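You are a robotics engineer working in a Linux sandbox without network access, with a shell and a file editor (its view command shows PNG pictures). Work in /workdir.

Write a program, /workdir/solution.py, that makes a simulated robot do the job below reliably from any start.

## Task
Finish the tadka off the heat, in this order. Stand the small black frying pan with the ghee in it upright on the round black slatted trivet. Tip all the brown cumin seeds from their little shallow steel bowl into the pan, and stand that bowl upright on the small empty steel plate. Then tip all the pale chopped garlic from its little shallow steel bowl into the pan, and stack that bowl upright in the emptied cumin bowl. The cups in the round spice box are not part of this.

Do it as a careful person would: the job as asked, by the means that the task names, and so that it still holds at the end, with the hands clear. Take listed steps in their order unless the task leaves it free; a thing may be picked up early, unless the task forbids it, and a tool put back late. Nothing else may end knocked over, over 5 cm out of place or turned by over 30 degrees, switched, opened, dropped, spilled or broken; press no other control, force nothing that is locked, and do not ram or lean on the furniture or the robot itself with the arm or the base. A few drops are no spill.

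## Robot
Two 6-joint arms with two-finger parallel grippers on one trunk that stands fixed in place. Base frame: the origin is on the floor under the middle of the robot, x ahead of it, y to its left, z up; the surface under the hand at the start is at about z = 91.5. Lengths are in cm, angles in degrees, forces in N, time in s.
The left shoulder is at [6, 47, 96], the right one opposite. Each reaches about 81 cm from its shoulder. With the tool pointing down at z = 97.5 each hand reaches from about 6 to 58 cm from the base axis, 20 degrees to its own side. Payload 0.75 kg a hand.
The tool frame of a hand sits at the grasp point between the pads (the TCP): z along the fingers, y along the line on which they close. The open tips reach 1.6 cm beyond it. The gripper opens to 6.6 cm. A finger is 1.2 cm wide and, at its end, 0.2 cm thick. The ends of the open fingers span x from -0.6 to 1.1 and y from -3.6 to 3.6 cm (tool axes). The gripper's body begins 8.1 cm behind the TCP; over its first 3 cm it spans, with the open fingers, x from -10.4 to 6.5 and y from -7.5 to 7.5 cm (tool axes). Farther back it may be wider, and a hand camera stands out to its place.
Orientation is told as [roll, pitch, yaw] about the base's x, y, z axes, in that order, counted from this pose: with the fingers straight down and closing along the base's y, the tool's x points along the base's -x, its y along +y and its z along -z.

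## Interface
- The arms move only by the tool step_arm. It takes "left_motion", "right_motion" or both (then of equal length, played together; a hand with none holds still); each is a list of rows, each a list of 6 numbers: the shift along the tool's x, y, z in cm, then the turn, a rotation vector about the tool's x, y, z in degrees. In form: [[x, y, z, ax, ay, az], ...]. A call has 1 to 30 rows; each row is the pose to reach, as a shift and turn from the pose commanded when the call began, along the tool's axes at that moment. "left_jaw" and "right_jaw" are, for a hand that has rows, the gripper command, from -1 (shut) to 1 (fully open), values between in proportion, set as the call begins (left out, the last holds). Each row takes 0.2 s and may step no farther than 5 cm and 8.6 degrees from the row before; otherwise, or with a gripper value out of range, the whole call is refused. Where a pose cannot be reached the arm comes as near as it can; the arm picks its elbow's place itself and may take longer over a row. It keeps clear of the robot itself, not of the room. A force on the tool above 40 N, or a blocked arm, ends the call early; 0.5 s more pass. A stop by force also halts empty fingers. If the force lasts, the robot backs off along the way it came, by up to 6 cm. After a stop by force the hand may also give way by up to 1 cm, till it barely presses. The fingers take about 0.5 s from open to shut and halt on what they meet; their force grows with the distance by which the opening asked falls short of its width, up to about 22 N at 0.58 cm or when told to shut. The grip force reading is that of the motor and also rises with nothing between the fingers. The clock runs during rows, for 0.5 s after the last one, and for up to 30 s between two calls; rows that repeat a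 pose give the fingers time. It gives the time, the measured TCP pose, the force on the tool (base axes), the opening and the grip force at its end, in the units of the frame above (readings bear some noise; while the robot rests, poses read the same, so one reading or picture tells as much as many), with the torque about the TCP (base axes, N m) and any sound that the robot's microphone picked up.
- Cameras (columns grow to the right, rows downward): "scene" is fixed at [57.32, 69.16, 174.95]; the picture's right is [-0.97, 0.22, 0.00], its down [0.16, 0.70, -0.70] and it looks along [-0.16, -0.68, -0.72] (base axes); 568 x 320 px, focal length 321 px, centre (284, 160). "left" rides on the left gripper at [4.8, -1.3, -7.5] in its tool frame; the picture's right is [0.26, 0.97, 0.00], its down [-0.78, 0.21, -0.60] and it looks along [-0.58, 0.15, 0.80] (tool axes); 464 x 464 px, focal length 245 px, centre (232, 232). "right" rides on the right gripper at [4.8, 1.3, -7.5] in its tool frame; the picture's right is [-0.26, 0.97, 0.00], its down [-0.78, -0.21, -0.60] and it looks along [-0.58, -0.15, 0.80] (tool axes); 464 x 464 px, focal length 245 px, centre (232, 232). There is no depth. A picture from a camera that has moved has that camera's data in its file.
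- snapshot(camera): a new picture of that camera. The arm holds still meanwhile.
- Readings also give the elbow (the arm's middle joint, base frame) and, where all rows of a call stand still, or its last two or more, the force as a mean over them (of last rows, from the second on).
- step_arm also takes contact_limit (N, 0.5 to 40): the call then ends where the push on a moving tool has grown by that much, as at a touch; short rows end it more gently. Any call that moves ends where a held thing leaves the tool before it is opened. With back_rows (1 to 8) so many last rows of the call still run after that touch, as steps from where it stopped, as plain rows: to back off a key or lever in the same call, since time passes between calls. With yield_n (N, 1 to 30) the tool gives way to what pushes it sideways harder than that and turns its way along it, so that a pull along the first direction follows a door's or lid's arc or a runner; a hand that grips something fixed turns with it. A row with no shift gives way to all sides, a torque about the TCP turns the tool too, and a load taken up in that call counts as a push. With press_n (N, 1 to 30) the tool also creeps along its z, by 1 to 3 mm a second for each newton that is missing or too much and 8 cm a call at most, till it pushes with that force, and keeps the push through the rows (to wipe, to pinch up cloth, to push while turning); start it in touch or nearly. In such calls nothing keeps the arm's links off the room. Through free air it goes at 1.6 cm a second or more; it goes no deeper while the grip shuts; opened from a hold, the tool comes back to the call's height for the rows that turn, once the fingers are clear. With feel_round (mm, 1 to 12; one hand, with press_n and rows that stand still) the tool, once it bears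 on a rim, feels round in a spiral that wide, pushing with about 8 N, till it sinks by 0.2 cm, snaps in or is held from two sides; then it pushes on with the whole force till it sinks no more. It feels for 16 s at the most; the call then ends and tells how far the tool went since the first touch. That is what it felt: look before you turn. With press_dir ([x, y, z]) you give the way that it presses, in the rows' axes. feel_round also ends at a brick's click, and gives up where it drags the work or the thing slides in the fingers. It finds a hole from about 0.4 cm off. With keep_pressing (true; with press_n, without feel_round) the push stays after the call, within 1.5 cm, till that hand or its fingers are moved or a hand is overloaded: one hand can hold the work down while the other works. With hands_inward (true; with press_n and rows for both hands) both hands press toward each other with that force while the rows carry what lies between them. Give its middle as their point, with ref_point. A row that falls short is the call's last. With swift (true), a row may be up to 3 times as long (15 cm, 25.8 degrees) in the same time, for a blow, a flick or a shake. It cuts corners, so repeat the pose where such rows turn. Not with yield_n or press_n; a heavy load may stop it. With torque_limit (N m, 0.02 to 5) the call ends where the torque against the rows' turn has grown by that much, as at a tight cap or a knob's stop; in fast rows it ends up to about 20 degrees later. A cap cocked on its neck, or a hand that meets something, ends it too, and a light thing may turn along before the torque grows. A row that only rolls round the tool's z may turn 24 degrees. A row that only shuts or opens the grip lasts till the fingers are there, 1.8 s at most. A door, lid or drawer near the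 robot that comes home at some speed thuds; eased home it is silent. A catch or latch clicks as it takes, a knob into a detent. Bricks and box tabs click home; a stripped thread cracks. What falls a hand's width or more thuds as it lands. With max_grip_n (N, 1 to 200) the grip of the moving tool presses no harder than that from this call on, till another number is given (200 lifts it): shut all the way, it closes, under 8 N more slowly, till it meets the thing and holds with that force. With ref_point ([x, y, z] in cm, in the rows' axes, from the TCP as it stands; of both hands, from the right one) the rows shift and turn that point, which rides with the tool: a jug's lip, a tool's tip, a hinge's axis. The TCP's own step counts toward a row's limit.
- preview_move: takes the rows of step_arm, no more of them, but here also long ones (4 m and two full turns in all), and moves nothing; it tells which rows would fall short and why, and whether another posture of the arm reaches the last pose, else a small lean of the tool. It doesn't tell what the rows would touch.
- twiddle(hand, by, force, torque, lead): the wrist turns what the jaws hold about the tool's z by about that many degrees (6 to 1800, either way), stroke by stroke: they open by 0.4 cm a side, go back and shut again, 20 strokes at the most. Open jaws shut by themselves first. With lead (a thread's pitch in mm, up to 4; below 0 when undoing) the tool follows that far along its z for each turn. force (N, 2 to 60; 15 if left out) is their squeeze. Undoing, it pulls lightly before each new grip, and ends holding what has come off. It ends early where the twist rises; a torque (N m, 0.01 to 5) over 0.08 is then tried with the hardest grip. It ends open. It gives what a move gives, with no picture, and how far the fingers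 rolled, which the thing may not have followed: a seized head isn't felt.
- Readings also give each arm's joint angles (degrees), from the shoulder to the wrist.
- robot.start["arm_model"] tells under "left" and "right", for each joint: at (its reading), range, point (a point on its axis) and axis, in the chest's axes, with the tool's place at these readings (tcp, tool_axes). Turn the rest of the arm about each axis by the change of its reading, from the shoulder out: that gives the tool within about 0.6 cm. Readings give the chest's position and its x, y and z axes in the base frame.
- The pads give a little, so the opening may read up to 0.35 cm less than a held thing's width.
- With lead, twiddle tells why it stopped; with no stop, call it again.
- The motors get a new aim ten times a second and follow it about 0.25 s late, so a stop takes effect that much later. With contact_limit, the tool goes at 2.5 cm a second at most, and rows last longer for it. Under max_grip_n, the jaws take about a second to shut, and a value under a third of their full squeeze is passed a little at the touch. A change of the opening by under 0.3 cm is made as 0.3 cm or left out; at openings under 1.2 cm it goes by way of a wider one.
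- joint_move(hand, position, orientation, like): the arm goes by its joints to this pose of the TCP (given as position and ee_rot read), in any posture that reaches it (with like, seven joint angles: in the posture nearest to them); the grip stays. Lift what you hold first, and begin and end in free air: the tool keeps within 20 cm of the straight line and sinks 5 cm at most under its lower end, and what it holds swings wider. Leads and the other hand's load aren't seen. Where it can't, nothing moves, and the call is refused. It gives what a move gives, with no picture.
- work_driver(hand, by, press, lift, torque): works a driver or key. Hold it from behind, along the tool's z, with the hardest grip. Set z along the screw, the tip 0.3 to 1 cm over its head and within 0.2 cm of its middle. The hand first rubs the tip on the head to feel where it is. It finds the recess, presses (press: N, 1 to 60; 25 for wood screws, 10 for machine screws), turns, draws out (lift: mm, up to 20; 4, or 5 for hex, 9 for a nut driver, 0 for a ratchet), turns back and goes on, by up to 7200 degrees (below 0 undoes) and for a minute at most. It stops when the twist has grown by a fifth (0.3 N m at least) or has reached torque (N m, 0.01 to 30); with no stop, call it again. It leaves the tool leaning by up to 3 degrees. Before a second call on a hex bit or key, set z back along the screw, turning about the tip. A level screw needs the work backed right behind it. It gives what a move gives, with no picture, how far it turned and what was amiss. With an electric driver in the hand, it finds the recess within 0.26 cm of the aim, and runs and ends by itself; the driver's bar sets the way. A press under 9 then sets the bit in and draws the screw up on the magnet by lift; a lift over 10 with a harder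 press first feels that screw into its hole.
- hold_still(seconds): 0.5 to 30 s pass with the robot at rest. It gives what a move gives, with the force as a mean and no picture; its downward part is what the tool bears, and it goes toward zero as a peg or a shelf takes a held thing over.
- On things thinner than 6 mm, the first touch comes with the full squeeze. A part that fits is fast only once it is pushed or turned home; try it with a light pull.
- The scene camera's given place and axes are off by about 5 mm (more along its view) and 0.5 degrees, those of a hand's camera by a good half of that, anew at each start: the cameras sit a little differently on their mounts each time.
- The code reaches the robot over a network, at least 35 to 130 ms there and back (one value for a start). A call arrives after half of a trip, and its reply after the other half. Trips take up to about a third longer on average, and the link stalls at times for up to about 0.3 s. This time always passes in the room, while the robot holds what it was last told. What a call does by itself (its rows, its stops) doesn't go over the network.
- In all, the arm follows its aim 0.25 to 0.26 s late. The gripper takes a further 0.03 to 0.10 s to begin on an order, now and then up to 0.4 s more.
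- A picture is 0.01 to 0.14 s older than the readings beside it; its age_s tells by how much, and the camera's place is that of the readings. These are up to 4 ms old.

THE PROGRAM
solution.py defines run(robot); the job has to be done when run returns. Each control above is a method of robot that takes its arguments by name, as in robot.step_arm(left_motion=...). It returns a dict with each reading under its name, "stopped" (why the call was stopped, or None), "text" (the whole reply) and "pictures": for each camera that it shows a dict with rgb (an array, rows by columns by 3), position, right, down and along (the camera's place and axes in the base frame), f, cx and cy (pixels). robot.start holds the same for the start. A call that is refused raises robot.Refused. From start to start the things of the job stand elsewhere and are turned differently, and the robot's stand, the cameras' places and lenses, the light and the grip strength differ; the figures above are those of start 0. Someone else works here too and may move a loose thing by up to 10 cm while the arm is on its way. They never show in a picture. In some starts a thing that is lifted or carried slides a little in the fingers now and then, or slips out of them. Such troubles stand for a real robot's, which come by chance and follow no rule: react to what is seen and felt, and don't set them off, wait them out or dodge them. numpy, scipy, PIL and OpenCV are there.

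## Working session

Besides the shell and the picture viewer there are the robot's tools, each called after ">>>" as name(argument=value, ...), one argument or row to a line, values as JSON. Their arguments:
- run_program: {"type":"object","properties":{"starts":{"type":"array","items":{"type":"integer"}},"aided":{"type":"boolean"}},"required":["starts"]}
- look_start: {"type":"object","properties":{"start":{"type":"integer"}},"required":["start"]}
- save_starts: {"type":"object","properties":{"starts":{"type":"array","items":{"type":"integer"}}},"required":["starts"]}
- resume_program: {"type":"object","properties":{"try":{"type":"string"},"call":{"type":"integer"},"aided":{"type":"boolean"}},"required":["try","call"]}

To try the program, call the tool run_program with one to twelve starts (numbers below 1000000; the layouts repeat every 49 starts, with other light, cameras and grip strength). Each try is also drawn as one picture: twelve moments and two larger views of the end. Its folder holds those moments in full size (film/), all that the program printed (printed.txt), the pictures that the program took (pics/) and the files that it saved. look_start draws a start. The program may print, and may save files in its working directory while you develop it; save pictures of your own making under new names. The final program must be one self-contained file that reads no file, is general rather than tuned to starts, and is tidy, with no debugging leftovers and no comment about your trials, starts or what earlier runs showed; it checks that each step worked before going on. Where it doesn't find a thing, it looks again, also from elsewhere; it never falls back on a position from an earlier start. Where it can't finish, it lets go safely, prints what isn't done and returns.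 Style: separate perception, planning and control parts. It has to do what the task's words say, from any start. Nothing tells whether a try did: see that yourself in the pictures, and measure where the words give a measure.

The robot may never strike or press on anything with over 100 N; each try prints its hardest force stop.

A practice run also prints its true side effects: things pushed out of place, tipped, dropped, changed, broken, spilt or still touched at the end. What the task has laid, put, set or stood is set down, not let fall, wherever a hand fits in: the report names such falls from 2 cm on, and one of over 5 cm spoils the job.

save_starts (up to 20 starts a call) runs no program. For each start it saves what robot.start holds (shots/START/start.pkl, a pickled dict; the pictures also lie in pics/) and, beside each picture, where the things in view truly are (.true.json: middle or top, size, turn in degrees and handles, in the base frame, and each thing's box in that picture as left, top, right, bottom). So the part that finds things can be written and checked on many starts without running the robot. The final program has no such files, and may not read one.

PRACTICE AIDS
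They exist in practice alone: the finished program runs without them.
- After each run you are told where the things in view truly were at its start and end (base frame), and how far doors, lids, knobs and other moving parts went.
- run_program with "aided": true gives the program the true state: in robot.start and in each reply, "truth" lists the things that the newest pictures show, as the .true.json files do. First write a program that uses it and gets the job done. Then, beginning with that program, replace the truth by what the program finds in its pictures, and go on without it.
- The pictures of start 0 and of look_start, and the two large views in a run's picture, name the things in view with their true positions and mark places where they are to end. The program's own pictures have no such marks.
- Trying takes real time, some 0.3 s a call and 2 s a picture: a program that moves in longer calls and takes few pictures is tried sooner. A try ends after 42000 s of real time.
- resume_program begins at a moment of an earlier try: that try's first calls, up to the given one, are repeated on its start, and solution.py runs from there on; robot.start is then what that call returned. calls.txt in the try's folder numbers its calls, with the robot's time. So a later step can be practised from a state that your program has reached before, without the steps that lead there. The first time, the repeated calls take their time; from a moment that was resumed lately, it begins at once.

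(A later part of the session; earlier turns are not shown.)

```bash
cd /workdir/dev/src; cat 00_head* 10_geometry* 15_things*
```

```text
"""Finish a tadka: pan onto the trivet, cumin and garlic into it, the bowls stacked on the plate.

Lengths are in cm and angles in degrees. Poses are 4 x 4 matrices, singly or in stacks.
"""

import itertools
from collections import Counter
from dataclasses import dataclass

import cv2
import numpy as np
from numpy.linalg import inv, norm
from scipy.ndimage import maximum_filter
from scipy.spatial.transform import Rotation

# ----------------------------------------------------------------------------
# Geometry
# ----------------------------------------------------------------------------

X, Y, Z = np.eye(3)
FINGERS_DOWN = np.diag([-1.0, 1.0, -1.0, 1.0])


def shift(offset):
    offset = np.asarray(offset, float)
    pose = np.tile(np.eye(4), offset.shape[:-1] + (1, 1))
    pose[..., :3, 3] = offset
    return pose


def turn(axis, angle=1.0):
    vector = np.asarray(angle, float)[..., None] * axis
    pose = shift(np.zeros_like(vector))
    matrices = Rotation.from_rotvec(vector.reshape(-1, 3), degrees=True).as_matrix()
    pose[..., :3, :3] = matrices.reshape(vector.shape + (3,))
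    return pose


def rise(height):
    return shift(np.asarray(height, float)[..., None] * Z)


def stand(point, yaw):
    return shift(point) @ turn(Z, yaw)


def origin(pose):
    return pose[..., :3, 3]


def apply(pose, points):
    return np.asarray(points, float) @ np.swapaxes(pose[..., :3, :3], -1, -2) + (
        origin(pose) if np.ndim(points) == 1 else origin(pose)[..., None, :])


def rotation_vector(pose):
    return Rotation.from_matrix(pose[..., :3, :3]).as_rotvec(degrees=True)


def heading(vector):
    vector = np.asarray(vector)
    return np.degrees(np.arctan2(vector[..., 1], vector[..., 0]))


def yaw_of(pose):
    return heading(pose[..., :3, 0])


def lean_of(pose):
    return np.degrees(np.arccos(min(pose[2, 2], 1.0)))


def direction(angle):
    angle = np.radians(angle)
    return np.stack([np.cos(angle), np.sin(angle), np.zeros_like(angle)], -1)


def wrap(angle):
    return (angle + 180.0) % 360.0 - 180.0


def apart(a, b):
    """Horizontal distance between points."""
    return np.linalg.norm(np.asarray(a)[..., :2] - np.asarray(b)[..., :2], axis=-1)


def at_height(point, height):
    return np.array([point[0], point[1], height])


def line(start, end, step=2.0, swing=5.0):
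    """Poses after `start` up to `end`, in steps of at most `step` and `swing`."""
    offset, spin = origin(end) - origin(start), rotation_vector(end @ inv(start))
    count = int(max(np.linalg.norm(offset) / step, np.linalg.norm(spin) / swing)) + 1
    share = np.arange(1, count + 1) / count
    poses = turn(spin, share) @ start
    poses[:, :3, 3] = origin(start) + share[:, None] * offset
    return poses


def through(poses, step=2.0, swing=5.0):
    """Straight lines from the first pose through all the others."""
    return np.concatenate([line(a, b, step, swing) for a, b in zip(poses[:-1], poses[1:])])


def circle(radius, height=0.0, count=48):
    return radius * direction(np.arange(count) * 360.0 / count) + height * Z


def ring(radius, height=0.0, count=48):
    """A circle as an outline: an array of short strokes."""
    points = circle(radius, height, count)
    along = 0.05 * np.cross(Z, points) / radius
    return np.stack([points - along, points + along], 1)


def strokes(start, end, count):
    points = np.linspace(start, end, count + 1)
    return np.stack([points[:-1], points[1:]], 1)


def mirrored(*outlines):
    half = np.concatenate(outlines)
    return np.concatenate([half, half * [1, -1, 1]])


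def grid(centre, half_widths, counts):
    axes = [np.linspace(-w, w, n) if n > 1 else [0.0] for w, n in zip(half_widths, counts)]
    return centre + np.stack(np.meshgrid(*axes, indexing="ij"), -1).reshape(-1, len(axes))


class Kinematics:
    """One arm, from the robot's own model, and how its true tool pose differs from the one read.

    Its angles are the waist's heading, the upper arm's elevation, the elbow's bend,
    and the wrist's roll, pitch and roll.
    """

    STRAIGHT = turn(Y, 90.0)

    def __init__(self, model, chest):
        self.skew, self.height_error = np.eye(4), 0.0
        points = np.array(model["point"]) + chest
        self.shoulder, elbow, wrist = points[1], points[3], points[5]
        tool = shift(np.array(model["tcp"]) + chest)
        tool[:3, :3] = Rotation.from_matrix(np.array(model["tool_axes"]).T).as_matrix()
        self.upper, self.fore = norm(elbow - self.shoulder), norm(wrist - elbow)
        self.hand, self.span = norm(origin(tool) - wrist), self.upper + self.fore
        self.home = self.inverse(tool)
        forearm, side = (wrist - elbow) / self.fore, np.cross(Z, direction(self.home[0]))
        axes, at, ranges = (np.delete(model[key], 2, 0) for key in ("axis", "at", "range"))
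        signs = np.sign((axes * [Z, -side, side, forearm, side, tool[:3, 2]]).sum(1))
        ends = self.home[:, None] + signs[:, None] * (ranges - at[:, None])
        self.low, self.high = ends.min(1), ends.max(1)

    def actual(self, readings):
        return rise(-self.height_error) @ readings @ self.skew

    def as_read(self, poses):
        return rise(self.height_error) @ poses @ self.skew.T

    def forward(self, angles):
        waist, lift, bend, roll, pitch, spin = np.moveaxis(angles, -1, 0)
        elbow = stand(self.shoulder, waist) @ turn(Y, -lift) @ shift(self.upper * X)
        wrist = elbow @ turn(Y, bend) @ shift(self.fore * X)
        tool = wrist @ turn(X, roll) @ turn(Y, pitch) @ turn(X, spin) @ shift(self.hand * X)
        return self.actual(tool @ self.STRAIGHT)

    def stretch(self, poses):
        """The vector from the shoulder to the wrist."""
        poses = self.as_read(poses)
        return origin(poses) - self.hand * poses[..., :3, 2] - self.shoulder

    def inverse(self, poses):
        """Angles with the elbow up and the wrist pitched forward."""
        stretch = self.stretch(poses)
        length = norm(stretch, axis=-1)
        slope = np.degrees(np.arcsin(stretch[..., 2] / length))

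        def corner(a, b):
            cosine = (a * a + length * length - b * b) / (2 * a * length)
            return np.degrees(np.arccos(np.clip(cosine, -1, 1)))

        above, below = corner(self.upper, self.fore), corner(self.fore, self.upper)
        forearm = turn(Z, heading(stretch)) @ turn(Y, below - slope)
        m = np.swapaxes(forearm, -1, -2)[..., :3, :3] @ (self.as_read(poses) @ self.STRAIGHT.T)[..., :3, :3]
        wrist = [np.arctan2(m[..., 1, 0], -m[..., 2, 0]), np.arccos(np.clip(m[..., 0, 0], -1, 1)),
                 np.arctan2(m[..., 0, 1], m[..., 0, 2])]
        return np.stack([heading(stretch), slope + above, above + below, *np.degrees(wrist)], -1)

    def slack(self, paths):
        """How far each path stays from the arm's limits: about cm, below 0 if it cannot be run."""
        angles = self.inverse(paths)
        limits = np.minimum(angles - self.low, self.high - angles).min(-1) / 4 - 1
        reach = self.span - 0.8 - norm(self.stretch(paths), axis=-1)
        bent = (angles[..., 4] - 10) / 4
        slack = np.minimum(np.minimum(limits, reach), bent).min(-1)
        jump = np.abs(np.diff(angles, axis=-2)).max((-1, -2), initial=0)
        return np.where(jump > 120, np.minimum(slack, -5.0), slack)

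    def within_reach(self, pose, spare=1.0):
        """The pose, drawn level toward the shoulder as far as the arm needs."""
        stretch = self.stretch(pose)
        excess = norm(stretch[:2]) - np.sqrt((self.span - spare) ** 2 - stretch[2] ** 2)
        return shift(-max(excess, 0.0) * direction(heading(stretch))) @ pose


# ----------------------------------------------------------------------------
# The things of the job, and the gripper
# ----------------------------------------------------------------------------

COUNTER = 91.5
CLUTTER = COUNTER + 3.2  # the top of low things that are not tracked, such as the hob's knobs
WORK_AREA = np.array([48.0, 0.0]), np.array([34.0, 58.0])  # middle and half widths


@dataclass(frozen=True, eq=False)
class Kind:
    """A round thing. Its pose lies in the middle of its rim, with x along its handle if it has one."""

    name: str
    radius: float
    height: float
    outline: np.ndarray
    shade: tuple  # range of its inside's log brightness, against what lies round it
    warmth: tuple  # range of its inside's log of red over blue, likewise
    support: float = COUNTER

    @property
    def top(self):
        return self.support + self.height


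def handle_point(radius):
    """The point of the pan's handle that far from the pan's middle."""
    return np.array([radius, 0.0, np.interp(radius, [8.0, 19.0], [0.0, 1.5])])


HANDLE = mirrored(strokes([7.6, 1.0, -0.07], [10.0, 1.1, 0.23], 5), strokes([12.5, 0.87, 0.7], [17.5, 0.86, 1.27], 9))

PAN = Kind("pan", 6.28, 3.3, ring(6.28), (-0.7, 1.2), (0.4, 1.4), COUNTER + 1.6)
TRIVET = Kind("trivet", 9.0, 1.8, np.concatenate([ring(9.0), ring(8.27, 0, 16)]), (-1.6, -0.35), (-0.12, 0.12))
PLATE = Kind("plate", 7.1, 1.5, np.concatenate([ring(7.14), ring(6.42, -0.9, 32)]), (-0.65, 0.55), (-0.15, 0.18))
CUMIN = Kind("cumin bowl", 3.06, 2.2, ring(3.0), (-1.6, -0.55), (0.2, 0.9))
GARLIC = Kind("garlic bowl", 3.06, 2.2, ring(3.06), (-0.55, 0.0), (0.07, 0.3))
EMPTY_BOWL = Kind("empty bowl", 3.06, 2.2, np.concatenate([ring(3.06), ring(2.44, -1.45, 24)]),
                  (-0.7, 0.5), (-0.15, 0.2))
HOB = Kind("hob", 14.5, 1.3, None, (), ())  # its pose is at the pan's burner, and it runs on to the left
RIM_OVER = {PLATE: 1.1, CUMIN: 1.7}  # by how much a bowl's rim stands over the rim of what it rests in

FULL_GAP = 6.6
FINGERTIP = np.array([0.33, 0.0, 1.6])  # in the tool frame, as are the next three
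FINGER_PARTS = (np.array([(-0.2, 0, 1.65), (0.9, 0, 1.65), (0.9, 0.25, 1.65), (-1.7, 0, -6), (2.7, 0, -6), (2.6, 2.7, -5.6)]),
                np.array([(1.7, 0, -2.2), (1.7, 3, -2.2), (2.2, 3.6, -6), (-1.5, 3.6, -5), (-1.5, 0, -5), (2.2, 0, -6)]))
FINGER_EDGES = np.concatenate([strokes([0.9, 0.2, 1.4], [1.64, 1.28, -1.8], 14),
                               strokes([-0.16, 0, 1.4], [-0.73, 0, -1.8], 14),
                               strokes([0.55, 0, 1.57], [0.0, 0, 1.57], 3)])
HAND_BALLS = np.array([[0, -6, -9, 2.3], [0, -3, -9, 2.3], [0, 3, -9, 2.3], [0, 6, -9, 2.3], [5.3, 0, -8, 2.2],
                       [-8.7, 0, -12.2, 2.8], [0, 0, -16, 3.5], [0, 0, -20, 3.5], [0.4, 0, -4.5, 2.4]])
```

```bash
cd /workdir/dev/src; cat 20_vision*
```

```text
# ----------------------------------------------------------------------------
# Perception
# ----------------------------------------------------------------------------

HEIGHT_COST = 0.02  # what a match loses where the thing would stand 1 cm too high or too low


def blurred(image, width):
    return cv2.GaussianBlur(image, (0, 0), width)


class View:
    """A picture with its camera, whose given pose is put right by `correction`."""

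    def __init__(self, picture, correction=np.eye(4)):
        self.rgb = np.asarray(picture["rgb"], np.float32)
        self.axes = np.array([picture["right"], picture["down"], picture["along"]]) @ correction[:3, :3].T
        self.position = apply(correction, picture["position"])
        self.focal, self.centre = picture["f"], np.array([picture["cx"], picture["cy"]]) - 0.5
        self.hidden = np.zeros(self.rgb.shape[:2], np.uint8)
        tones = np.dstack([blurred(self.rgb.mean(-1), 0.8), 3 * blurred(self.rgb[..., 0] - self.rgb[..., 2], 1.3)])
        gx, gy = (cv2.Sobel(tones, -1, *order, scale=0.125) for order in ((1, 0), (0, 1)))
        energy = (gx * gx + gy * gy).sum(-1)
        doubled_angle = np.stack([(gx * gx - gy * gy).sum(-1), 2 * (gx * gy).sum(-1)], -1)
        self.edges = doubled_angle / (np.sqrt(energy * blurred(energy, 4.0)) + 6.0)[..., None]

    def project(self, points):
        local = (points - self.position) @ self.axes.T
        return self.centre + self.focal * local[..., :2] / np.maximum(local[..., 2:], 0.5)

    def on_level(self, point, height):
        """The point at that height which shows where this one does."""
        ray = point - self.position
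        return point + ray * (height - point[2]) / ray[2]

    def resolution(self, point):
        """Pixels per cm at that point."""
        return self.focal / max(norm(point - self.position), 5.0)

    def hide(self, points):
        """Leaves out the part of the picture that a solid with these corners covers."""
        cover = np.zeros_like(self.hidden)
        cv2.fillConvexPoly(cover, cv2.convexHull(self.project(points).round().astype(np.int32)), 1)
        self.hidden |= cv2.dilate(cover, np.ones((9, 9), np.uint8))

    def hide_fingers(self, tool, gap):
        for part, side in itertools.product(FINGER_PARTS, (1, -1)):
            self.hide(apply(tool, (part + gap / 2 * Y) * [1, side, 1]))

    def hide_thing(self, kind, pose):
        self.hide(apply(pose, np.vstack([circle(kind.radius + 0.15), circle(0.85 * kind.radius, -kind.height)])))
        if kind is PAN:
            self.hide(apply(pose, grid(handle_point(13.0), [7.0, 1.3, 0.8], [2, 2, 2])))

    def sample(self, image, pixels):
        flat = pixels.reshape(-1, 2).astype(np.float32)
        table = np.pad(flat, ((0, -len(flat) % 1024), (0, 0))).reshape(-1, 1024, 2)
        values = cv2.remap(image, table, None, cv2.INTER_LINEAR, borderMode=cv2.BORDER_REPLICATE)
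        values = values.reshape((-1,) + image.shape[2:])[:len(flat)]
        return values.reshape(pixels.shape[:-1] + image.shape[2:])

    def shows(self, pixels):
        inside = ((pixels >= 1) & (pixels <= np.array(self.rgb.shape[1::-1]) - 2)).all(-1)
        return inside & (self.sample(self.hidden, pixels) == 0)

    def tones(self, points, grain=0.08):
        """Log brightness and log of red over blue at the points, NaN where they do not show."""
        width = max(0.6, grain * self.resolution(points.reshape(-1, 3).mean(0)))
        pixels = self.project(points)
        logs = np.log(self.sample(blurred(self.rgb, width), pixels) + 10.0)
        tones = np.stack([logs.mean(-1), logs[..., 0] - logs[..., 2]], -1)
        return np.where(self.shows(pixels)[..., None], tones, np.nan)

    def match(self, outline, poses, blur=0.7):
        """How well the outline follows edges at each pose: 0 by chance, 1 or more where it lies on them."""
        starts, ends = (self.project(apply(poses, outline[:, end])) for end in (0, 1))
        pixels, (u, v) = (starts + ends) / 2, np.moveaxis(ends - starts, -1, 0)
        edges = self.sample(blurred(self.edges, max(blur, 0.7)), pixels)
        agreement = (edges[..., 0] * (v * v - u * u) - edges[..., 1] * 2 * u * v) / (u * u + v * v + 1e-9)
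        seen = self.shows(pixels)
        return (agreement * seen).sum(-1) / np.maximum(seen.sum(-1), 0.35 * len(outline))


def fit(view, outline, pose_of, half_widths, counts, blur, rounds=3, cost=0.0):
    """The best pose of an outline, and its match: a grid search over parameters, then on finer grids.

    `pose_of` turns rows of parameters into poses; `cost` is what the match loses at a half width.
    """
    half_widths, counts = np.asarray(half_widths, float), np.asarray(counts)
    candidates, steps = grid(0.0, half_widths, counts), 2 * half_widths / np.maximum(counts - 1, 2)
    finer = np.where(half_widths > 0, 5, 1)
    for _ in range(rounds + 1):
        matches = view.match(outline, pose_of(candidates), blur)
        best = np.argmax(matches - ((candidates / np.maximum(half_widths, 1e-6)) ** 2 * cost).sum(1))
        chosen, candidates = candidates[best], grid(candidates[best], steps, finer)
        steps, blur = steps / 2, blur / 2
    return pose_of(chosen[None])[0], matches[best]


def quartiles(samples):
    """The quartiles of each row's samples; NaN where under a tenth of them are known."""
    known = np.isfinite(samples[..., 0]).sum(1)
    ranks = (np.outer([0.25, 0.5, 0.75], known)).astype(int)
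    values = np.sort(samples, axis=1)[np.arange(len(samples)), ranks]
    return np.where((known > samples.shape[1] / 10)[:, None], values, np.nan)


def disc(radius, height=0.0):
    return np.vstack([circle(radius * share, height, n) for share, n in ((0.2, 4), (0.45, 8), (0.7, 12), (1.0, 16))])


def unlikeness(view, kind, places, counter=None):
    """How much the colours at each place speak against that kind of thing standing there.

    Given the counter's tones, the thing must also show as a whole and have bare counter round it.
    """
    if kind is PAN and counter is None:
        return unlike_pan_rim(view, shift(places))
    border = view.tones(places[:, None] + circle(kind.radius + 1.2 + kind.height / 2, -0.7 * kind.height))
    inside = quartiles(view.tones(places[:, None] + disc(0.75 * kind.radius, -0.3 * kind.height)))
    around = quartiles(border)
    shade, warmth = inside[1, :, 0] - around[1, :, 0], inside[2, :, 1] - around[1, :, 1]
    faults = [2 * np.abs(shade - np.clip(shade, *kind.shade)), 5 * np.abs(warmth - np.clip(warmth, *kind.warmth))]
    if counter is not None:
        faults.append(3 * np.maximum(np.isnan(border[..., 0]).mean(1) - 0.3, 0))
        if kind is not PAN:
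            faults += [np.maximum(around[2, :, 0] - around[0, :, 0] - 0.3, 0) / 2,
                       np.maximum(np.abs(around[1] - counter) - [0.25, 0.06], 0) @ [2, 5]]
    return np.nansum(faults, 0)


def unlike_pan_rim(view, poses):
    """From close by the ghee may not show, but the pan's rim does: a bright band round a dark wall."""
    wall, *band = (view.tones(apply(poses, circle(PAN.radius + out)), 0.03) for out in (-0.65, 0.0, 0.17, 0.35))
    contrast = np.nan_to_num(quartiles(np.max(band, 0) - wall)[2, :, 0])
    return 2 * np.maximum(1.15 - contrast, 0.0)


def counter_tones(view):
    """The bare counter's tones, as the commonest ones before the robot."""
    tones = view.tones(grid([40.0, 0.0, COUNTER], [12, 45, 0], [13, 46, 1]))
    return quartiles(tones[None])[1, 0]


def with_handle(view, pose):
    """The pan's pose, turned the way that its handle points, and the match of rim and handle."""
    poses = stand(origin(pose), np.arange(0.0, 360.0, 3.0))
    middle = np.array([handle_point(radius) for radius in np.arange(8.0, 18.0)])
    brightness = quartiles(view.tones(apply(poses, middle)))[2, :, 0]
    paleness = np.nan_to_num(brightness - np.log(view.rgb.mean() + 10.0), nan=0.0)
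    blur = 0.25 * view.resolution(origin(pose))
    pose = poses[np.argmax(view.match(HANDLE, poses, blur) - np.maximum(paleness, -0.5))]
    pose, _ = fit(view, np.concatenate([PAN.outline, HANDLE]), lambda p: pose @ stand(p[:, :3], p[:, 3]),
                  [0.4, 0.4, 0.6, 5.0], [5, 5, 5, 7], blur / 2)
    return pose, min(view.match(PAN.outline, pose[None])[0], view.match(HANDLE, pose[None])[0] + 0.3)


def candidates(view, kind, middle, spread, avoid, counter):
    """The few places within `spread` of `middle` where a coarse search makes the thing most likely."""
    resolution = view.resolution(middle)
    step = float(np.clip(3.0 / resolution, 0.3, 0.8))
    steps = [step, step, min(step * view.focal / resolution / kind.radius, 0.9)]
    counts = np.ceil(2 * np.asarray(spread) / steps).astype(int) + 1
    places = grid(middle, spread, counts)
    matches = np.concatenate([view.match(kind.outline[::2], shift(part), 0.55 * step * resolution)
                              for part in np.array_split(places, len(places) // 4000 + 1)])
    matches -= HEIGHT_COST * (places[:, 2] - middle[2]) ** 2
    peaks = matches == maximum_filter(matches.reshape(counts), (5, 5, 3)).ravel()
    for other in avoid:
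        peaks &= apart(places, other) > 4.0
    peaks = np.flatnonzero(peaks)[np.argsort(-matches[peaks])[:80]]
    if len(peaks) == 0:
        return []
    promise = matches[peaks] - unlikeness(view, kind, places[peaks], counter) / 2
    return places[peaks[np.argsort(-promise)[:4]]]


def find(view, kind, expected, spreads, avoid=(), counter=None, handle=False):
    """The thing's pose near the expected one, or None.

    Each of `spreads` bounds a search along x, y and z; a later one is tried only while there is doubt.
    With `handle`, that must show too, and tells how the thing is turned.
    """
    middle, found, best_score = origin(expected), None, 0.0
    for spread in spreads:
        for place in candidates(view, kind, middle, spread, avoid, counter):
            axes = np.array([X, Y, view.on_level(place, place[2] + 1.0) - place])
            pose, score = fit(view, kind.outline, lambda p: shift(place - middle + p @ axes) @ expected,
                              [0.8, 0.8, min(spread[2], 0.6)], [13, 13, 7 if spread[2] else 1],
                              0.08 * view.resolution(middle))
            if handle:
                pose, score = with_handle(view, pose)
            score -= unlikeness(view, kind, origin(pose)[None], counter)[0]
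            height_cost = HEIGHT_COST * (origin(pose)[2] - middle[2]) ** 2
            if score > 0.6 and score - height_cost > best_score:
                found, best_score = pose, score - height_cost
        if best_score > 1.0:
            break
        best_score += 0.2
    return found


def search(view, kind, avoid):
    """The pose of a thing that may stand anywhere in the work area, or None."""
    return find(view, kind, shift(at_height(WORK_AREA[0], kind.top)), [[*WORK_AREA[1], 0.0]], avoid,
                counter_tones(view), handle=kind is PAN)


def find_in_grip(view, kind, tool, expected):
    """The pose of a held thing, which may have slid or swung between the pads, or None.

    A bowl's rim tells little about its tilt, so that is only changed where no shift fits.
    """
    pads = tool @ shift(FINGERTIP * [1, 1, 0.4])
    pads = stand(origin(pads), heading(pads[:3, 1]) - 90.0)

    def attempt(half_widths, counts, tilt_cost, swing=0.0):
        def pose_of(p):
            return pads @ shift(p[:, :3]) @ turn(p[:, 3:] @ [X, Y] + swing * Y) @ inv(pads) @ expected

        return fit(view, kind.outline, pose_of, half_widths, counts, 3.0, cost=np.r_[0.05, 0.05, 0.12, tilt_cost])

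    if kind is PAN:
        attempts = [attempt([0.9, 0.3, 1.5, 2.0, 2.0], [9, 5, 13, 3, 3], [0.05, 0.0], swing)
                    for swing in range(-16, 17, 4)]
        pose, match = max(attempts, key=lambda pair: pair[1])
        return pose if match > 1.2 else None
    for tilts, counts in (([0.0, 0.0], [13, 9, 9, 1, 1]), ([12.0, 24.0], [9, 3, 7, 5, 7])):
        pose, match = attempt([1.2, 0.7, 1.0, *tilts], counts, [0.1, 0.1])
        if match > 0.9:
            return pose
    return None


def find_leaning(view, level):
    """The pose of a bowl that may lean, near this level pose or up to 2 cm under it, or None. Needs a slanted view."""
    pivot = rise(-1.2) @ level
    pose, match = fit(view, GARLIC.outline, lambda p: shift(p[:, :3]) @ pivot @ turn(p[:, 3:] @ [X, Y]) @ rise(0.5),
                      [1.3, 1.3, 1.3, 28.0, 28.0], [11, 11, 8, 9, 9], 2.0, 4, cost=np.array([0.05, 0.05, 0, 0.1, 0.1]))
    return pose if match > 0.7 else None


def holds_food(view, bowl):
    """Whether the floor of the bowl at that pose looks grainy rather than smooth."""
    floor = grid(0.0, [2.2, 2.2, 0.0], [25, 25, 1])
    floor = apply(bowl, floor[norm(floor, axis=1) < 2.2] - 1.9 * Z)
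    grain = np.abs(view.tones(floor, 0.03) - view.tones(floor, 0.15))
    return quartiles(grain[None])[2, 0, 0] > 0.055


def hand_error(kin, sightings):
    """The turn that makes sightings of one thing agree, and by how much they still disagree.

    Each is the tool's pose as read, and the thing's place in the tool's frame.
    """
    readings, places = map(np.array, zip(*sightings))
    tools = kin.actual(readings)
    seen = origin(tools @ shift(places))
    effects = np.radians(tools[:, :3, :3] @ np.cross(np.eye(3), places[:, None]))
    misses, effects = seen - seen.mean(0), effects - effects.mean(0)
    trust = 1 / np.array([0.08, 0.08, 0.4])
    rows = np.vstack([*(effects * trust[:, None]), np.eye(3) / 4.0])
    wanted = np.r_[(misses * trust).ravel(), -0.4 * rotation_vector(kin.skew) / 4.0]
    change = np.linalg.lstsq(rows, wanted, rcond=None)[0]
    return turn(change), apart(misses, effects @ change).max()


def mount_error(picture, tool, gap):
    """The shift that puts a hand camera where it truly sits on the tool, as the open fingers tell it."""
    pose, match = fit(View(picture), mirrored(FINGER_EDGES + gap / 2 * Y), lambda p: tool @ shift(p),
                      [0.7] * 3, [11] * 3, 2.5)
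    return inv(pose) @ tool if match > 0.8 else np.eye(4)


def bare_counter(view, places, radius):
    """Whether nothing but counter shows round each place."""
    tones = view.tones(places[:, None] + np.vstack([disc(0.8 * radius), circle(radius, 0, 24)]), 0.2)
    middle = quartiles(tones)[1]
    even = (np.abs(tones - middle[:, None]) < [0.17, 0.05]).all((1, 2))
    return even & (np.abs(middle - counter_tones(view)) < [0.2, 0.05]).all(1)
```

```bash
cd /workdir/dev/src; cat 30_plan* 40_arm*
```

```text
# ----------------------------------------------------------------------------
# Planning. A layout maps each kind of thing to its pose.
# ----------------------------------------------------------------------------

# The hand with its fingertips at the origin, pointing down and along x, so that its camera looks straight down.
HAND = turn(Y, -35.0) @ FINGERS_DOWN @ turn(Z, 180.0) @ shift(-FINGERTIP)
RIM_DEPTH = 1.05
BOWL_BALLS = np.c_[circle(2.0, -1.1, 8), np.full(8, 1.1)]
PAN_LIFT = 4.0
GOOD_ENOUGH = 2.5  # merit, which counts about the cm that are to spare


def rim_grip(side):
    """The tool's pose on a bowl, pinching its left (+1) or right (-1) wall."""
    return shift(side * 3.0 * Y) @ turn(X, -side * 9.0) @ shift([0.7, 0.0, -RIM_DEPTH]) @ HAND


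def handle_grip(radius=8.9, lean=0.0, depth=3.0):
    """The tool's pose on the pan, astride its handle."""
    return stand(handle_point(radius), 180.0) @ turn(X, lean) @ HAND @ rise(depth)


def swing_grip(lean=0.0):
    return handle_grip(9.3, lean, 2.4)


def hover(kin, place):
    """The tool's pose for looking down on a place, turned a little since the wrist cannot roll to dead ahead."""
    side = np.sign(kin.shoulder[1])
    return stand(place, heading(place - kin.shoulder) - 25.0 * side) @ shift(-3.0 * X) @ HAND


def obstacles(layout, without=None):
    """Upright cylinders, as rows of the top's middle and the radius."""
    rows = [[*origin(pose), kind.radius] for kind, pose in layout.items() if kind is not without]
    rows += [[*apply(layout[PAN], handle_point(radius) + 0.5 * Z), 1.3] for radius in (8, 11, 14, 16.5, 19)]
    rows += [[*origin(layout[HOB]) + y * Y, HOB.radius] for y in range(5, 50, 5)]
    return np.array(rows)


def shortfall(poses, balls, cylinders, floor, margin=1.3):
    """By how much each pose must rise for its balls to clear the floor and the cylinders."""
    centres, radii = apply(poses, balls[:, :3]), balls[:, 3]
    gaps = np.maximum(apart(centres[..., None, :], cylinders) - cylinders[:, 3], 0.0)
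    overlap = (radii[:, None] + margin) ** 2 - gaps ** 2
    needed = np.where(overlap > 0, cylinders[:, 2] + np.sqrt(np.abs(overlap)), 0.0).max(-1)
    return (np.maximum(needed, floor + radii) - centres[..., 2]).max(-1)


def bowl_lift(bowls, grip, cylinders):
    """By how much each pose of a held bowl must rise for it and the hand to pass freely."""
    return np.maximum(np.maximum(shortfall(bowls, BOWL_BALLS, cylinders, COUNTER + 2.4, 1.9),
                                 shortfall(bowls @ grip, HAND_BALLS, cylinders, CLUTTER + 0.6)), 0.0)


def facing(kin, place, sense):
    """Poses at a place, turned to one side of the way from the shoulder, and what each turn costs."""
    turns = np.arange(15.0, 111.0, 7.5)
    return stand(place, heading(place - kin.shoulder) + sense * turns), np.abs(turns - 35.0) / 200


@dataclass
class Plan:
    merit: float
    poses: np.ndarray


def best(merits, poses, costs=0.0):
    index = np.argmax(np.minimum(merits, GOOD_ENOUGH) - costs)
    return Plan(min(merits[index], GOOD_ENOUGH), poses[index])


def plan_stance(kin, grip, sense, place, layout, bowl):
    """The pose in which a bowl at that place is best taken or set down.

    `sense` tells to which side the hand is turned: its wrist cannot roll from one to the other while it carries.
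    """
    bowls, costs = facing(kin, place, sense)
    slack = kin.slack(np.stack([bowls, rise(3.0) @ bowls], 1) @ grip)
    cylinders = obstacles(layout, bowl)
    beside = cylinders[apart(cylinders, place) > cylinders[:, 3] - bowl.radius + 0.5]
    tall = beside[beside[:, 2] > place[2] + 1.5]
    room = (apart(tall, place) - tall[:, 3]).min(initial=99.0) - bowl.radius - 1.0
    finger = apply(bowls, [[0.0, 1.5 * np.sign(origin(grip)[1]) * bowl.radius, 0.0]])
    finger_room = (apart(finger, beside) - beside[:, 3]).min(1) - 0.5
    crowding = np.maximum(shortfall(bowls @ grip, HAND_BALLS, cylinders, CLUTTER, 2.5), 0.0)
    return best(np.min([slack, finger_room, GOOD_ENOUGH - 1.5 * crowding], 0).clip(max=room), bowls, costs)


def plan_pour(kin, grip, sense, layout, bowl, last_tilt=125.0):
    """The poses of a held bowl as it tips about its lip, low over the pan."""
    pan, tilts = origin(layout[PAN]), np.r_[0.0, 25.0, np.linspace(50.0, last_tilt, 7)]
    aside = -np.sign(origin(grip)[1])
    frames, costs = facing(kin, pan + 2.0 * Z, sense)
    held_back = shift(-np.interp(tilts, [0, 50], [4.0, 0.0])[:, None] * direction(heading(pan - kin.shoulder)))
    paths = []
    for bearing in (45.0, 60.0, 75.0, 90.0, 105.0):
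        lip = direction(aside * bearing)
        tipping = shift(-1.0 * lip) @ turn(np.cross(Z, lip), tilts) @ shift(-bowl.radius * lip)
        paths.append(held_back @ frames[:, None] @ tipping)
    paths = np.concatenate(paths)
    lifts = bowl_lift(paths, grip, obstacles(layout, bowl))
    paths = rise(lifts) @ paths
    return best(kin.slack(paths @ grip), paths, np.tile(costs, 5) + 0.25 * lifts[:, 2:].mean(1))


def plan_look(kin, grip, target, distance, layout, bowl):
    """The pose of a held bowl, back from a target, to its side and over it, at which the camera sees past it."""
    turns = np.arange(-30.0, 31.0, 10.0)
    bowls = target @ turn(Z, turns) @ shift(distance * np.array([-1.0, -np.sign(origin(grip)[1]), 1.0]))
    bowls = np.array([kin.within_reach(pose, 2.0) for pose in bowls @ grip]) @ inv(grip)
    lifts = bowl_lift(bowls, grip, obstacles(layout, bowl))
    bowls = rise(lifts) @ bowls
    return best(kin.slack(bowls[:, None] @ grip).clip(max=1.0), bowls, np.abs(turns) / 60 + lifts / 4)


def plan_press(kin, layout):
    """The tool's pose at which its shut fingertips have pressed the high side of the stacked bowl's rim level."""
    high, turns = heading(-layout[GARLIC][:3, 2]), np.tile(np.arange(-40.0, 41.0, 10.0), 2)
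    point = origin(layout[CUMIN]) + RIM_OVER[CUMIN] * Z + 2.9 * direction(high)
    poses = stand(point, high + turns + np.repeat([0.0, 180.0], 9)) @ HAND
    crowding = shortfall(poses, HAND_BALLS, obstacles(layout), CLUTTER)
    slack = kin.slack(np.stack([poses, rise(7.0) @ poses], 1))
    return best(np.minimum(slack, GOOD_ENOUGH - 3.0 * np.maximum(crowding, 0.0)), poses, np.abs(turns) / 30)


def plan_carry(kin, grip, start, goal, layout, bowl):
    """The tool's way from one pose of a held bowl to another, no higher than it has to be."""
    bowls = line(start, goal, 1.5, 4.0)
    lifts = bowl_lift(bowls, grip, obstacles(layout, bowl))
    lifts[-1] = 0.0
    steps = np.abs(np.subtract.outer(np.arange(len(lifts)), np.arange(len(lifts))))
    lifts = (lifts - 0.6 * np.maximum(steps - 1, 0)).max(1)
    path = [kin.within_reach(pose, 0.6) for pose in rise(lifts) @ bowls @ grip]
    return through(np.array([start @ grip, rise(lifts[0]) @ start @ grip, *path, goal @ grip]))


def plan_route(kin, start, goal_angles):
    """The empty hand's way by its joints, arching over what stands on the counter."""
    first = kin.inverse(start)
    share = np.linspace(0.0, 1.0, int(np.abs(goal_angles - first).max() / 5) + 8)[:, None]
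    direct = first + (goal_angles - first) * np.interp(share, [0.08, 0.92], [0, 1])
    arch = np.interp(share, [0, 0.2, 0.8, 1], [0, 1, 1, 0]) * [0, 1, 0, 0, 0, 0]
    for lift in np.arange(0.0, 30.0, 2.0):
        path = kin.forward(direct + lift * arch)
        lowest = (apply(path, HAND_BALLS[:, :3])[..., 2] - HAND_BALLS[:, 3]).min(1)
        if np.minimum(lowest, origin(path)[:, 2] - 3.0)[arch[:, 1] == 1].min() > COUNTER + 10.0:
            break
    return path[1:]


def pan_way(start, goal):
    """The pan's poses from where it stands, up, across and down."""
    return np.array([start, *line(rise(PAN_LIFT) @ start, rise(PAN_LIFT) @ goal, 4.0, 12.0), goal])


def pan_on_trivet(layout, yaw):
    return stand(origin(layout[TRIVET]) + PAN.height * Z, yaw)


def plan_swing(kin, pan, yaw):
    """The tool's way as its loose jaws turn the standing pan by the handle, leaning as far as reach demands."""
    angle = wrap(yaw - yaw_of(pan))
    share = np.linspace(0.0, 1.0, int(abs(angle) / 2) + 6)
    pans = pan @ turn(Z, (angle + 5.0 * np.sign(angle)) * share)
    leans = np.sign(angle) * np.arange(0.0, 50.0, 5.0)
    paths = np.array([pans @ swing_grip(lean * (1 - share)) for lean in leans])
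    return best(kin.slack(np.concatenate([rise(3.0) @ paths[:, :1], paths], 1)), paths, np.abs(leans) / 30)


def plan_pan(kin, layout, room_left):
    """The pan's poses where it is gripped and where it is set down.

    `room_left` maps headings of the handle on the trivet to the merit of the steps that follow.
    """
    pan = layout[PAN]
    toward = wrap(heading(kin.shoulder - origin(pan)) - yaw_of(pan))
    swings = np.sign(toward) * np.arange(0.0, abs(toward) + 1.0, 4.0)
    options = list(itertools.product(swings, room_left))
    ends = np.array([[pan @ turn(Z, swing), pan_on_trivet(layout, yaw)] for swing, yaw in options])
    merits = [min(kin.slack(pan_way(*pair) @ handle_grip()), room_left[yaw]) for pair, (_, yaw) in zip(ends, options)]
    costs = [1.4 * (swing != 0) + abs(swing) / 25 + abs(wrap(yaw - yaw_of(pan) - swing)) / 300 for swing, yaw in options]
    return best(np.array(merits), ends, np.array(costs))


def relay_places(view, layout, bowl):
    """Places on the bare counter where a bowl can be left for the other hand, and the room round each."""
    places = grid(at_height(WORK_AREA[0], COUNTER), [WORK_AREA[1][0], 24.0, 0.0], [29, 21, 1])
    cylinders = obstacles(layout, bowl)
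    room = (apart(places[:, None], cylinders) - cylinders[:, 3]).min(1) - bowl.radius
    free = (room > 1.5) & bare_counter(view, places, bowl.radius + 1.5)
    places, room = places[free], np.minimum(room[free], 5.0)
    return places + bowl.height * Z, room + 2.0 * bare_counter(view, places, bowl.radius + 3.5)


# ----------------------------------------------------------------------------
# Control: one arm
# ----------------------------------------------------------------------------

JOINT_LAG = np.array([0.15, 0.97, 0.45, 0.25, 0.22, 0.2])  # by how much friction holds each joint back
MOST_ROWS = 30
LONGEST_ROW = 4.8, 8.3


class Setback(Exception):
    """Something did not work out; the step can be tried again."""


class Arm:
    """Follows tool paths, leading the joints by their friction and allowing for their sag."""

    def __init__(self, robot, side):
        self.robot, self.side = robot, side
        self.kin = Kinematics(robot.start["arm_model"][side], np.array(robot.start["chest position"]))
        self.read(robot.start)
        self.aim, self.lead = self.reading, np.zeros(6)
        self.mount = mount_error(robot.start["pictures"][side], self.reading, self.gap)
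        self.bowl_grip = rim_grip(1 if side == "right" else -1)

    @property
    def pose(self):
        return self.kin.actual(self.reading)

    def read(self, reply):
        turned = Rotation.from_euler("xyz", reply[self.side + "_ee_rot"], degrees=True).as_rotvec(degrees=True)
        self.reading = shift(reply[self.side + "_position"]) @ turn(turned) @ FINGERS_DOWN
        self.gap = reply[self.side + "_finger_gap"]

    def view(self):
        view = View(self.robot.snapshot(camera=self.side)["pictures"][self.side],
                    self.pose @ self.mount @ inv(self.reading))
        view.hide_fingers(self.pose, self.gap)
        return view

    def commands(self, path):
        """The poses to command so that the tool follows the path, and the joints' lead at its end."""
        kin, aim = self.kin, self.kin.actual(self.aim)
        before = kin.inverse(self.pose)
        waist, led = before[0], kin.forward(before + self.lead)
        sag, twist = origin(aim) - origin(led), rotation_vector(aim @ inv(led))
        lead, poses = self.lead, [self.aim]
        for angles in kin.inverse(path):
            lead = np.clip(lead + 8 * JOINT_LAG * (angles - before), -JOINT_LAG, JOINT_LAG)
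            before, led, swung = angles, kin.forward(angles + lead), turn(Z, angles[0] - waist)
            pose = turn(apply(swung, twist)) @ led
            pose[:3, 3] = origin(led) + apply(swung, sag)
            poses.append(kin.as_read(kin.within_reach(pose, 0.1)))
        return through(poses, *LONGEST_ROW), lead

    def send(self, poses, **options):
        """One call of step_arm. Returns why it stopped early, or None."""
        local = inv(self.aim) @ poses
        rows = np.hstack([origin(local), rotation_vector(local)]).round(4).tolist()
        try:
            reply = self.robot.step_arm(**{self.side + "_motion": rows}, **options)
        except self.robot.Refused as refusal:
            raise Setback(f"a move of the {self.side} arm was refused: {refusal}") from refusal
        self.read(reply)
        self.aim = self.reading if reply["stopped"] else poses[-1]
        return reply["stopped"]

    def follow(self, path):
        """Runs a path. Near full stretch friction reads as a large force, so a stop there is not final at once."""
        (poses, lead), stops = self.commands(path), 0
        while len(poses):
            part = np.array_split(poses, (len(poses) - 1) // MOST_ROWS + 1)[0]
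            stopped = self.send(part)
            if not stopped:
                poses = poses[len(part):]
            elif stops < 3 and "force" in stopped and self.kin.span - norm(self.kin.stretch(self.pose)) < 6.0:
                reached = np.argmin(norm(origin(part) - origin(self.reading), axis=1))
                poses, stops = through([self.aim, *poses[reached:]], *LONGEST_ROW), stops + 1
            else:
                self.lead = np.zeros(6)
                raise Setback(f"the {self.side} arm was stopped: {stopped}")
        self.lead = lead

    def move(self, goal, step=1.5):
        self.follow(line(self.pose, goal, step))

    def settle(self, goal, tolerance=0.2, step=1.5):
        """Moves to the goal, and corrects until the readings agree with it."""
        for _ in range(3):
            if norm(origin(goal) - origin(self.pose)) > tolerance or norm(rotation_vector(inv(goal) @ self.pose)) > 2:
                self.move(goal, step)

    def lower(self, goal, beyond):
        """Goes down to the goal, and up to `beyond` under it, until something holds the tool back. Then eases off."""
        self.settle(rise(2.2) @ goal, 0.15, 0.6)
        self.move(rise(1.0) @ goal, 0.4)
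        self.lead, shortfalls = np.zeros(6), []
        for _ in range(10):
            height = origin(self.pose)[2] - origin(goal)[2]
            step = min(height + beyond, 0.5)
            if step < 0.1 or sum(shortfalls[-3:]) > 1.2 or (height < 0.5 and sum(shortfalls[-2:]) > 0.7):
                break
            if self.nudge(-step):
                return
            shortfalls.append(step - (height + origin(goal)[2] - origin(self.pose)[2]))
        self.nudge(np.clip(0.6 + sum(shortfalls[-3:]), 0.6, 1.6))

    def nudge(self, height):
        """Changes the height of the command alone. Returns why the arm stopped early, or None."""
        return self.send(rise([height / 2, height]) @ self.aim)

    def lift(self, height, step=1.0):
        self.move(self.kin.within_reach(rise(height) @ self.pose), step)

    def travel(self, angles):
        """Takes the empty hand there, first up out of whatever it is among."""
        if np.abs(angles - self.kin.inverse(self.pose)).max() > 3.0:
            if origin(self.pose)[2] < COUNTER + 9.0:
                self.lift(COUNTER + 10.0 - origin(self.pose)[2])
            self.follow(plan_route(self.kin, self.pose, angles))

    def wait(self, seconds, **options):
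        return self.send(np.array([self.aim] * round(seconds / 0.2)), **options)

    def jaws(self, gap):
        for _ in range(3):
            if not self.wait(0.6, **{self.side + "_jaw": 2 * gap / FULL_GAP - 1}):
                break
```

```bash
cd /workdir/dev/src; sed -n 1,270p 50_job.py
```

```text
# ----------------------------------------------------------------------------
# Control: the job
# ----------------------------------------------------------------------------

WORKABLE = 0.8  # the least merit of a plan that is chosen freely
MOST_TRIES = 5
RIM_OPENING = 2.4
HANDLE_OPENING = 5.0
THINGS = PAN, TRIVET, PLATE, CUMIN, GARLIC
SUPPORT = {PAN: TRIVET, CUMIN: PLATE, GARLIC: CUMIN}
BASE = {PAN: TRIVET, CUMIN: PLATE, GARLIC: PLATE}
OFF_CENTRE = {PAN: 2.5, CUMIN: 3.0, GARLIC: 0.8}  # how far from the middle of its support a thing may stand
HELD_GAP = {PAN: (0.9, 2.5), CUMIN: (0.1, 0.9), GARLIC: (0.1, 0.9)}
DEEP_PINCH = 0.38  # the least gap where the fingertips reach the curve of a bowl's wall
MOST_LEAN = 13.0
LAST_TILT = {CUMIN: 122.0, GARLIC: 140.0}


@dataclass
class Load:
    """A thing in a hand."""

    arm: Arm
    kind: Kind
    grip: np.ndarray  # the tool's pose in the thing's frame
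    source: np.ndarray  # the pose that it was taken from
    sense: int = 0

    @property
    def pose(self):
        return self.arm.pose @ inv(self.grip)


class Cook:
    def __init__(self, robot):
        self.robot = robot
        self.arms = [Arm(robot, "left"), Arm(robot, "right")]
        self.holds = list(itertools.product(self.arms, (1, -1)))
        self.layout, self.lost = {}, set(THINGS)
        self.emptied, self.placed = set(), set()
        self.load = None
        self.scene_bias, self.scene_places, self.overviews = np.zeros(3), {}, []

    # Looking

    def appearance(self, kind):
        return EMPTY_BOWL if kind in self.emptied else kind

    def others(self, kind):
        """Where the things stand that this one could be taken for."""
        gone = (kind, *self.lost, *([self.load.kind] if self.load else []))
        places = [origin(pose) for other, pose in self.layout.items()
                  if other not in gone and abs(other.radius - kind.radius) < 1.0]
        return [place for place in places if kind in self.lost or apart(place, origin(self.layout[kind])) > 3.5]

    def overview(self):
        """A view from the scene camera, which is also kept for finding bare counter."""
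        self.overviews.insert(0, View(self.robot.snapshot(camera="scene")["pictures"]["scene"], shift(-self.scene_bias)))
        return self.overviews[0]

    def viewpoints(self):
        """Views of the work area from ever more places, each with the arm that took it, if one did."""
        self.park()
        yield self.overview(), None
        for arm in self.arms:
            arm.travel(arm.kin.home + [60.0 * np.sign(arm.kin.shoulder[1]), 0, 0, 0, 0, 0])
        yield self.overview(), None
        for y, arm in itertools.product((26.0, 0.0), self.arms):
            self.park(but=arm)
            arm.travel(arm.kin.inverse(hover(arm.kin, [33.0, y * np.sign(arm.kin.shoulder[1]), COUNTER + 24.0])))
            yield arm.view(), arm

    def survey(self):
        """Finds the things whose place is not known."""
        views = self.viewpoints()
        while self.lost:
            view, arm = next(views, (None, None))
            if view is None:
                raise Setback("not found: " + ", ".join(kind.name for kind in self.lost))
            for kind in [kind for kind in THINGS if kind in self.lost]:
                pose = search(view, self.appearance(kind), self.others(kind))
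                if pose is None:
                    continue
                self.layout[kind] = stand(at_height(origin(pose), kind.top), yaw_of(pose))
                self.lost.remove(kind)
                if arm:
                    self.look_over(arm, kind)
                else:
                    self.scene_places[kind] = origin(pose) + self.scene_bias
        if HOB not in self.layout:
            self.layout[HOB] = shift(at_height(origin(self.layout[PAN]), HOB.top))
            self.scene_places[HOB] = origin(self.layout[HOB])
        self.placed = set(filter(self.on_support, self.placed))

    def learn_scene_bias(self, kind):
        """Shifts what only the scene camera has seen by its error on a thing that a hand has now seen."""
        if kind in self.scene_places:
            change = (self.scene_places.pop(kind) - origin(self.layout[kind]) - self.scene_bias) * [1, 1, 0]
            if norm(change) < 4.0:
                change *= 0.4 if self.scene_bias.any() else 0.8
                self.scene_bias = self.scene_bias + change
                for other in self.scene_places:
                    self.layout[other] = shift(-change) @ self.layout[other]

    def measure_grip(self, view):
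        load = self.load
        pose = find_in_grip(view, load.kind, load.arm.pose, load.pose)
        if pose is not None:
            load.grip = inv(pose) @ load.arm.pose

    def view_past_load(self):
        """A view from the hand that holds something, which is measured anew and then left out of it."""
        view = self.load.arm.view()
        self.measure_grip(view)
        view.hide_thing(self.load.kind, self.load.pose)
        return view

    def spot(self, view, kind):
        """A thing's pose as a hand's view shows it, at or near its last known place."""
        pose = find(view, self.appearance(kind), self.layout[kind], [[2.5, 2.5, 3.2], [12.0, 12.0, 2.5]],
                    self.others(kind), handle=kind is PAN and not self.load)
        if pose is None:
            self.lost.add(kind)
            raise Setback(f"the {kind.name} is not where it was")
        return pose

    def locate(self, arm, kind, seen):
        """Notes where a thing is, with what stands on it, and returns how far that is from where it was thought.

        Its height is known, so the height at which it is seen corrects that of the hand.
        """
        change = origin(seen) - origin(self.layout[kind])
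        arm.kin.height_error = np.clip(arm.kin.height_error + change[2], -3.5, 3.5)
        change[2] = 0.0
        self.layout[kind] = stand(origin(self.layout[kind]) + change, yaw_of(seen))
        for rider in self.placed:
            if BASE[rider] is kind:
                self.layout[rider] = shift(change) @ self.layout[rider]
        return norm(change)

    def sight(self, arm, view, kind):
        return self.locate(arm, kind, self.spot(view, kind))

    def sight_on_base(self, arm, view, kind):
        """Like `sight`, for a thing on the trivet or the plate, which tells its height better than it does itself."""
        before, seen = origin(self.layout[kind]), self.spot(view, kind)
        view.hide_thing(kind, seen)
        base = self.spot(view, BASE[kind])
        place = view.on_level(origin(seen), before[2] + origin(base)[2] - origin(self.layout[BASE[kind]])[2])
        self.locate(arm, BASE[kind], base)
        self.layout[kind] = stand(at_height(place, before[2]), yaw_of(seen))
        return apart(place, before)

    def descend(self, arm, kind, tool_pose, heights):
        """Comes down over a thing in stages and returns a sighting of it from each, or None if it is not there."""
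        sightings = []
        for height in heights:
            goal = arm.kin.within_reach(rise(height) @ tool_pose())
            if not sightings and apart(origin(goal), origin(arm.pose)) > 8.0:
                arm.travel(arm.kin.inverse(goal))
            arm.settle(goal, 0.5)
            if self.sight(arm, arm.view(), kind) > 4.0:
                return None
            sightings.append((arm.reading, apply(inv(arm.pose), origin(self.layout[kind]))))
        return sightings

    def inspect(self, arm, kind, tool_pose, heights):
        """Finds a thing from close by, and learns the errors of the hand's pose from the sightings.

        `tool_pose` gives, from the layout as it then is, the pose that the heights count from.
        """
        self.park(but=arm)
        if arm.gap < FULL_GAP - 0.3:
            arm.jaws(FULL_GAP)
        for tolerance in (0.2, 0.25, 0.35, 0.5, 0.5):
            sightings = self.descend(arm, kind, tool_pose, heights)
            if sightings:
                change, disagreement = hand_error(arm.kin, sightings)
                if disagreement < tolerance and norm(rotation_vector(arm.kin.skew @ change)) < 11.0:
                    break
        else:
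            raise Setback(f"the {kind.name} does not stay in one place")
        arm.kin.skew = arm.kin.skew @ change
        self.locate(arm, kind, stand(apply(arm.pose, sightings[-1][1]), yaw_of(self.layout[kind])))
        self.learn_scene_bias(kind)

    def look_over(self, arm, kind):
        self.inspect(arm, kind, lambda: hover(arm.kin, origin(self.layout[kind])), (17.0, 12.0, 7.0))

    def close_in(self, kind, look_pose, sight):
        """Brings the load beside a thing and looks past it, until two looks agree on where the thing is.

        `look_pose` gives the load's pose, from the layout as it then is, for a first and for a later look.
        """
        for looks in range(5):
            self.carry(look_pose(looks == 0))
            if sight(self.load.arm, self.view_past_load(), kind) < 0.9 and looks > 0:
                return self.learn_scene_bias(kind)
        raise Setback(f"the {kind.name} does not stay in one place")

    def aim_at(self, kind, spreads):
        """Looks at a thing from right over it, where the load may hide too much. Tells whether it is in its place."""
        seen = find(self.view_past_load(), kind, self.layout[kind], spreads)
        return seen is not None and self.locate(self.load.arm, kind, seen) < 2.0

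    def confirm_placed(self, arm, kind, tool_pose):
        """Looks whether a thing that has been set down stands where it belongs."""
        arm.jaws(FULL_GAP)
        arm.move(arm.kin.within_reach(tool_pose))
        self.sight_on_base(arm, arm.view(), kind)
        self.check_support(kind)
        self.placed.add(kind)

    def confirm_stacked(self, arm, yaw):
        """Looks from the side whether the garlic bowl rests in the cumin bowl, and how it leans there."""
        self.placed.add(GARLIC)
        level = stand(origin(self.layout[CUMIN]) + RIM_OVER[CUMIN] * Z, yaw)
        arm.move(plan_look(arm.kin, arm.bowl_grip, level, 7.0, self.layout, GARLIC).poses @ arm.bowl_grip)
        arm.jaws(FULL_GAP)
        view = arm.view()
        plate = self.spot(view, PLATE)
        offset = origin(plate) - origin(self.layout[PLATE])
        self.locate(arm, PLATE, plate)
        seen = find_leaning(view, shift(offset) @ level)
        if seen is None or origin(seen)[2] - offset[2] < origin(level)[2] - RIM_OVER[CUMIN] / 2:
            self.placed.remove(GARLIC)
            self.lost.add(GARLIC)
            raise Setback("the garlic bowl does not rest in the cumin bowl")
        self.layout[GARLIC] = rise(-offset[2]) @ seen
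        self.layout[CUMIN] = shift(at_height(apply(seen, -0.5 * Z), origin(self.layout[CUMIN])[2]))

    def check_support(self, kind):
        if not self.on_support(kind):
            self.placed.discard(kind)
            raise Setback(f"the {kind.name} does not stand on the middle of the {SUPPORT[kind].name}")

    def on_support(self, kind):
        return apart(origin(self.layout[kind]), origin(self.layout[SUPPORT[kind]])) < OFF_CENTRE[kind]

    # Holding and letting go

    def park(self, but=None):
        for arm in self.arms:
            if arm is not but:
                arm.travel(arm.kin.home)

    def check_load(self):
        """Raises if the hand has lost what it held."""
        load = self.load
        least, most = HELD_GAP[load.kind]
        if not least < load.arm.gap < most:
            self.load = None
            self.layout[load.kind] = stand(at_height(origin(load.pose), load.kind.top), yaw_of(load.pose))
            raise Setback(f"the {load.kind.name} is not in the hand")

    def carry(self, goal):
        """Takes the load to a pose in free air."""
        load = self.load
        if load.kind is PAN:
            path = line(load.pose, goal, 1.5, 3.0) @ load.grip
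        else:
            path = plan_carry(load.arm.kin, load.grip, load.pose, goal, self.layout, load.kind)
        load.arm.follow(path)
        self.check_load()
        load.arm.settle(goal @ load.grip, 0.3)

    def set_down(self, pose, support=None):
        """Lowers the load until it bears, lets go and lifts the hand away."""
        load, arm = self.load, self.load.arm
        arm.lower(pose @ load.grip, 0.35 if load.kind is PAN else 0.05 if support is CUMIN else 2.5)
```

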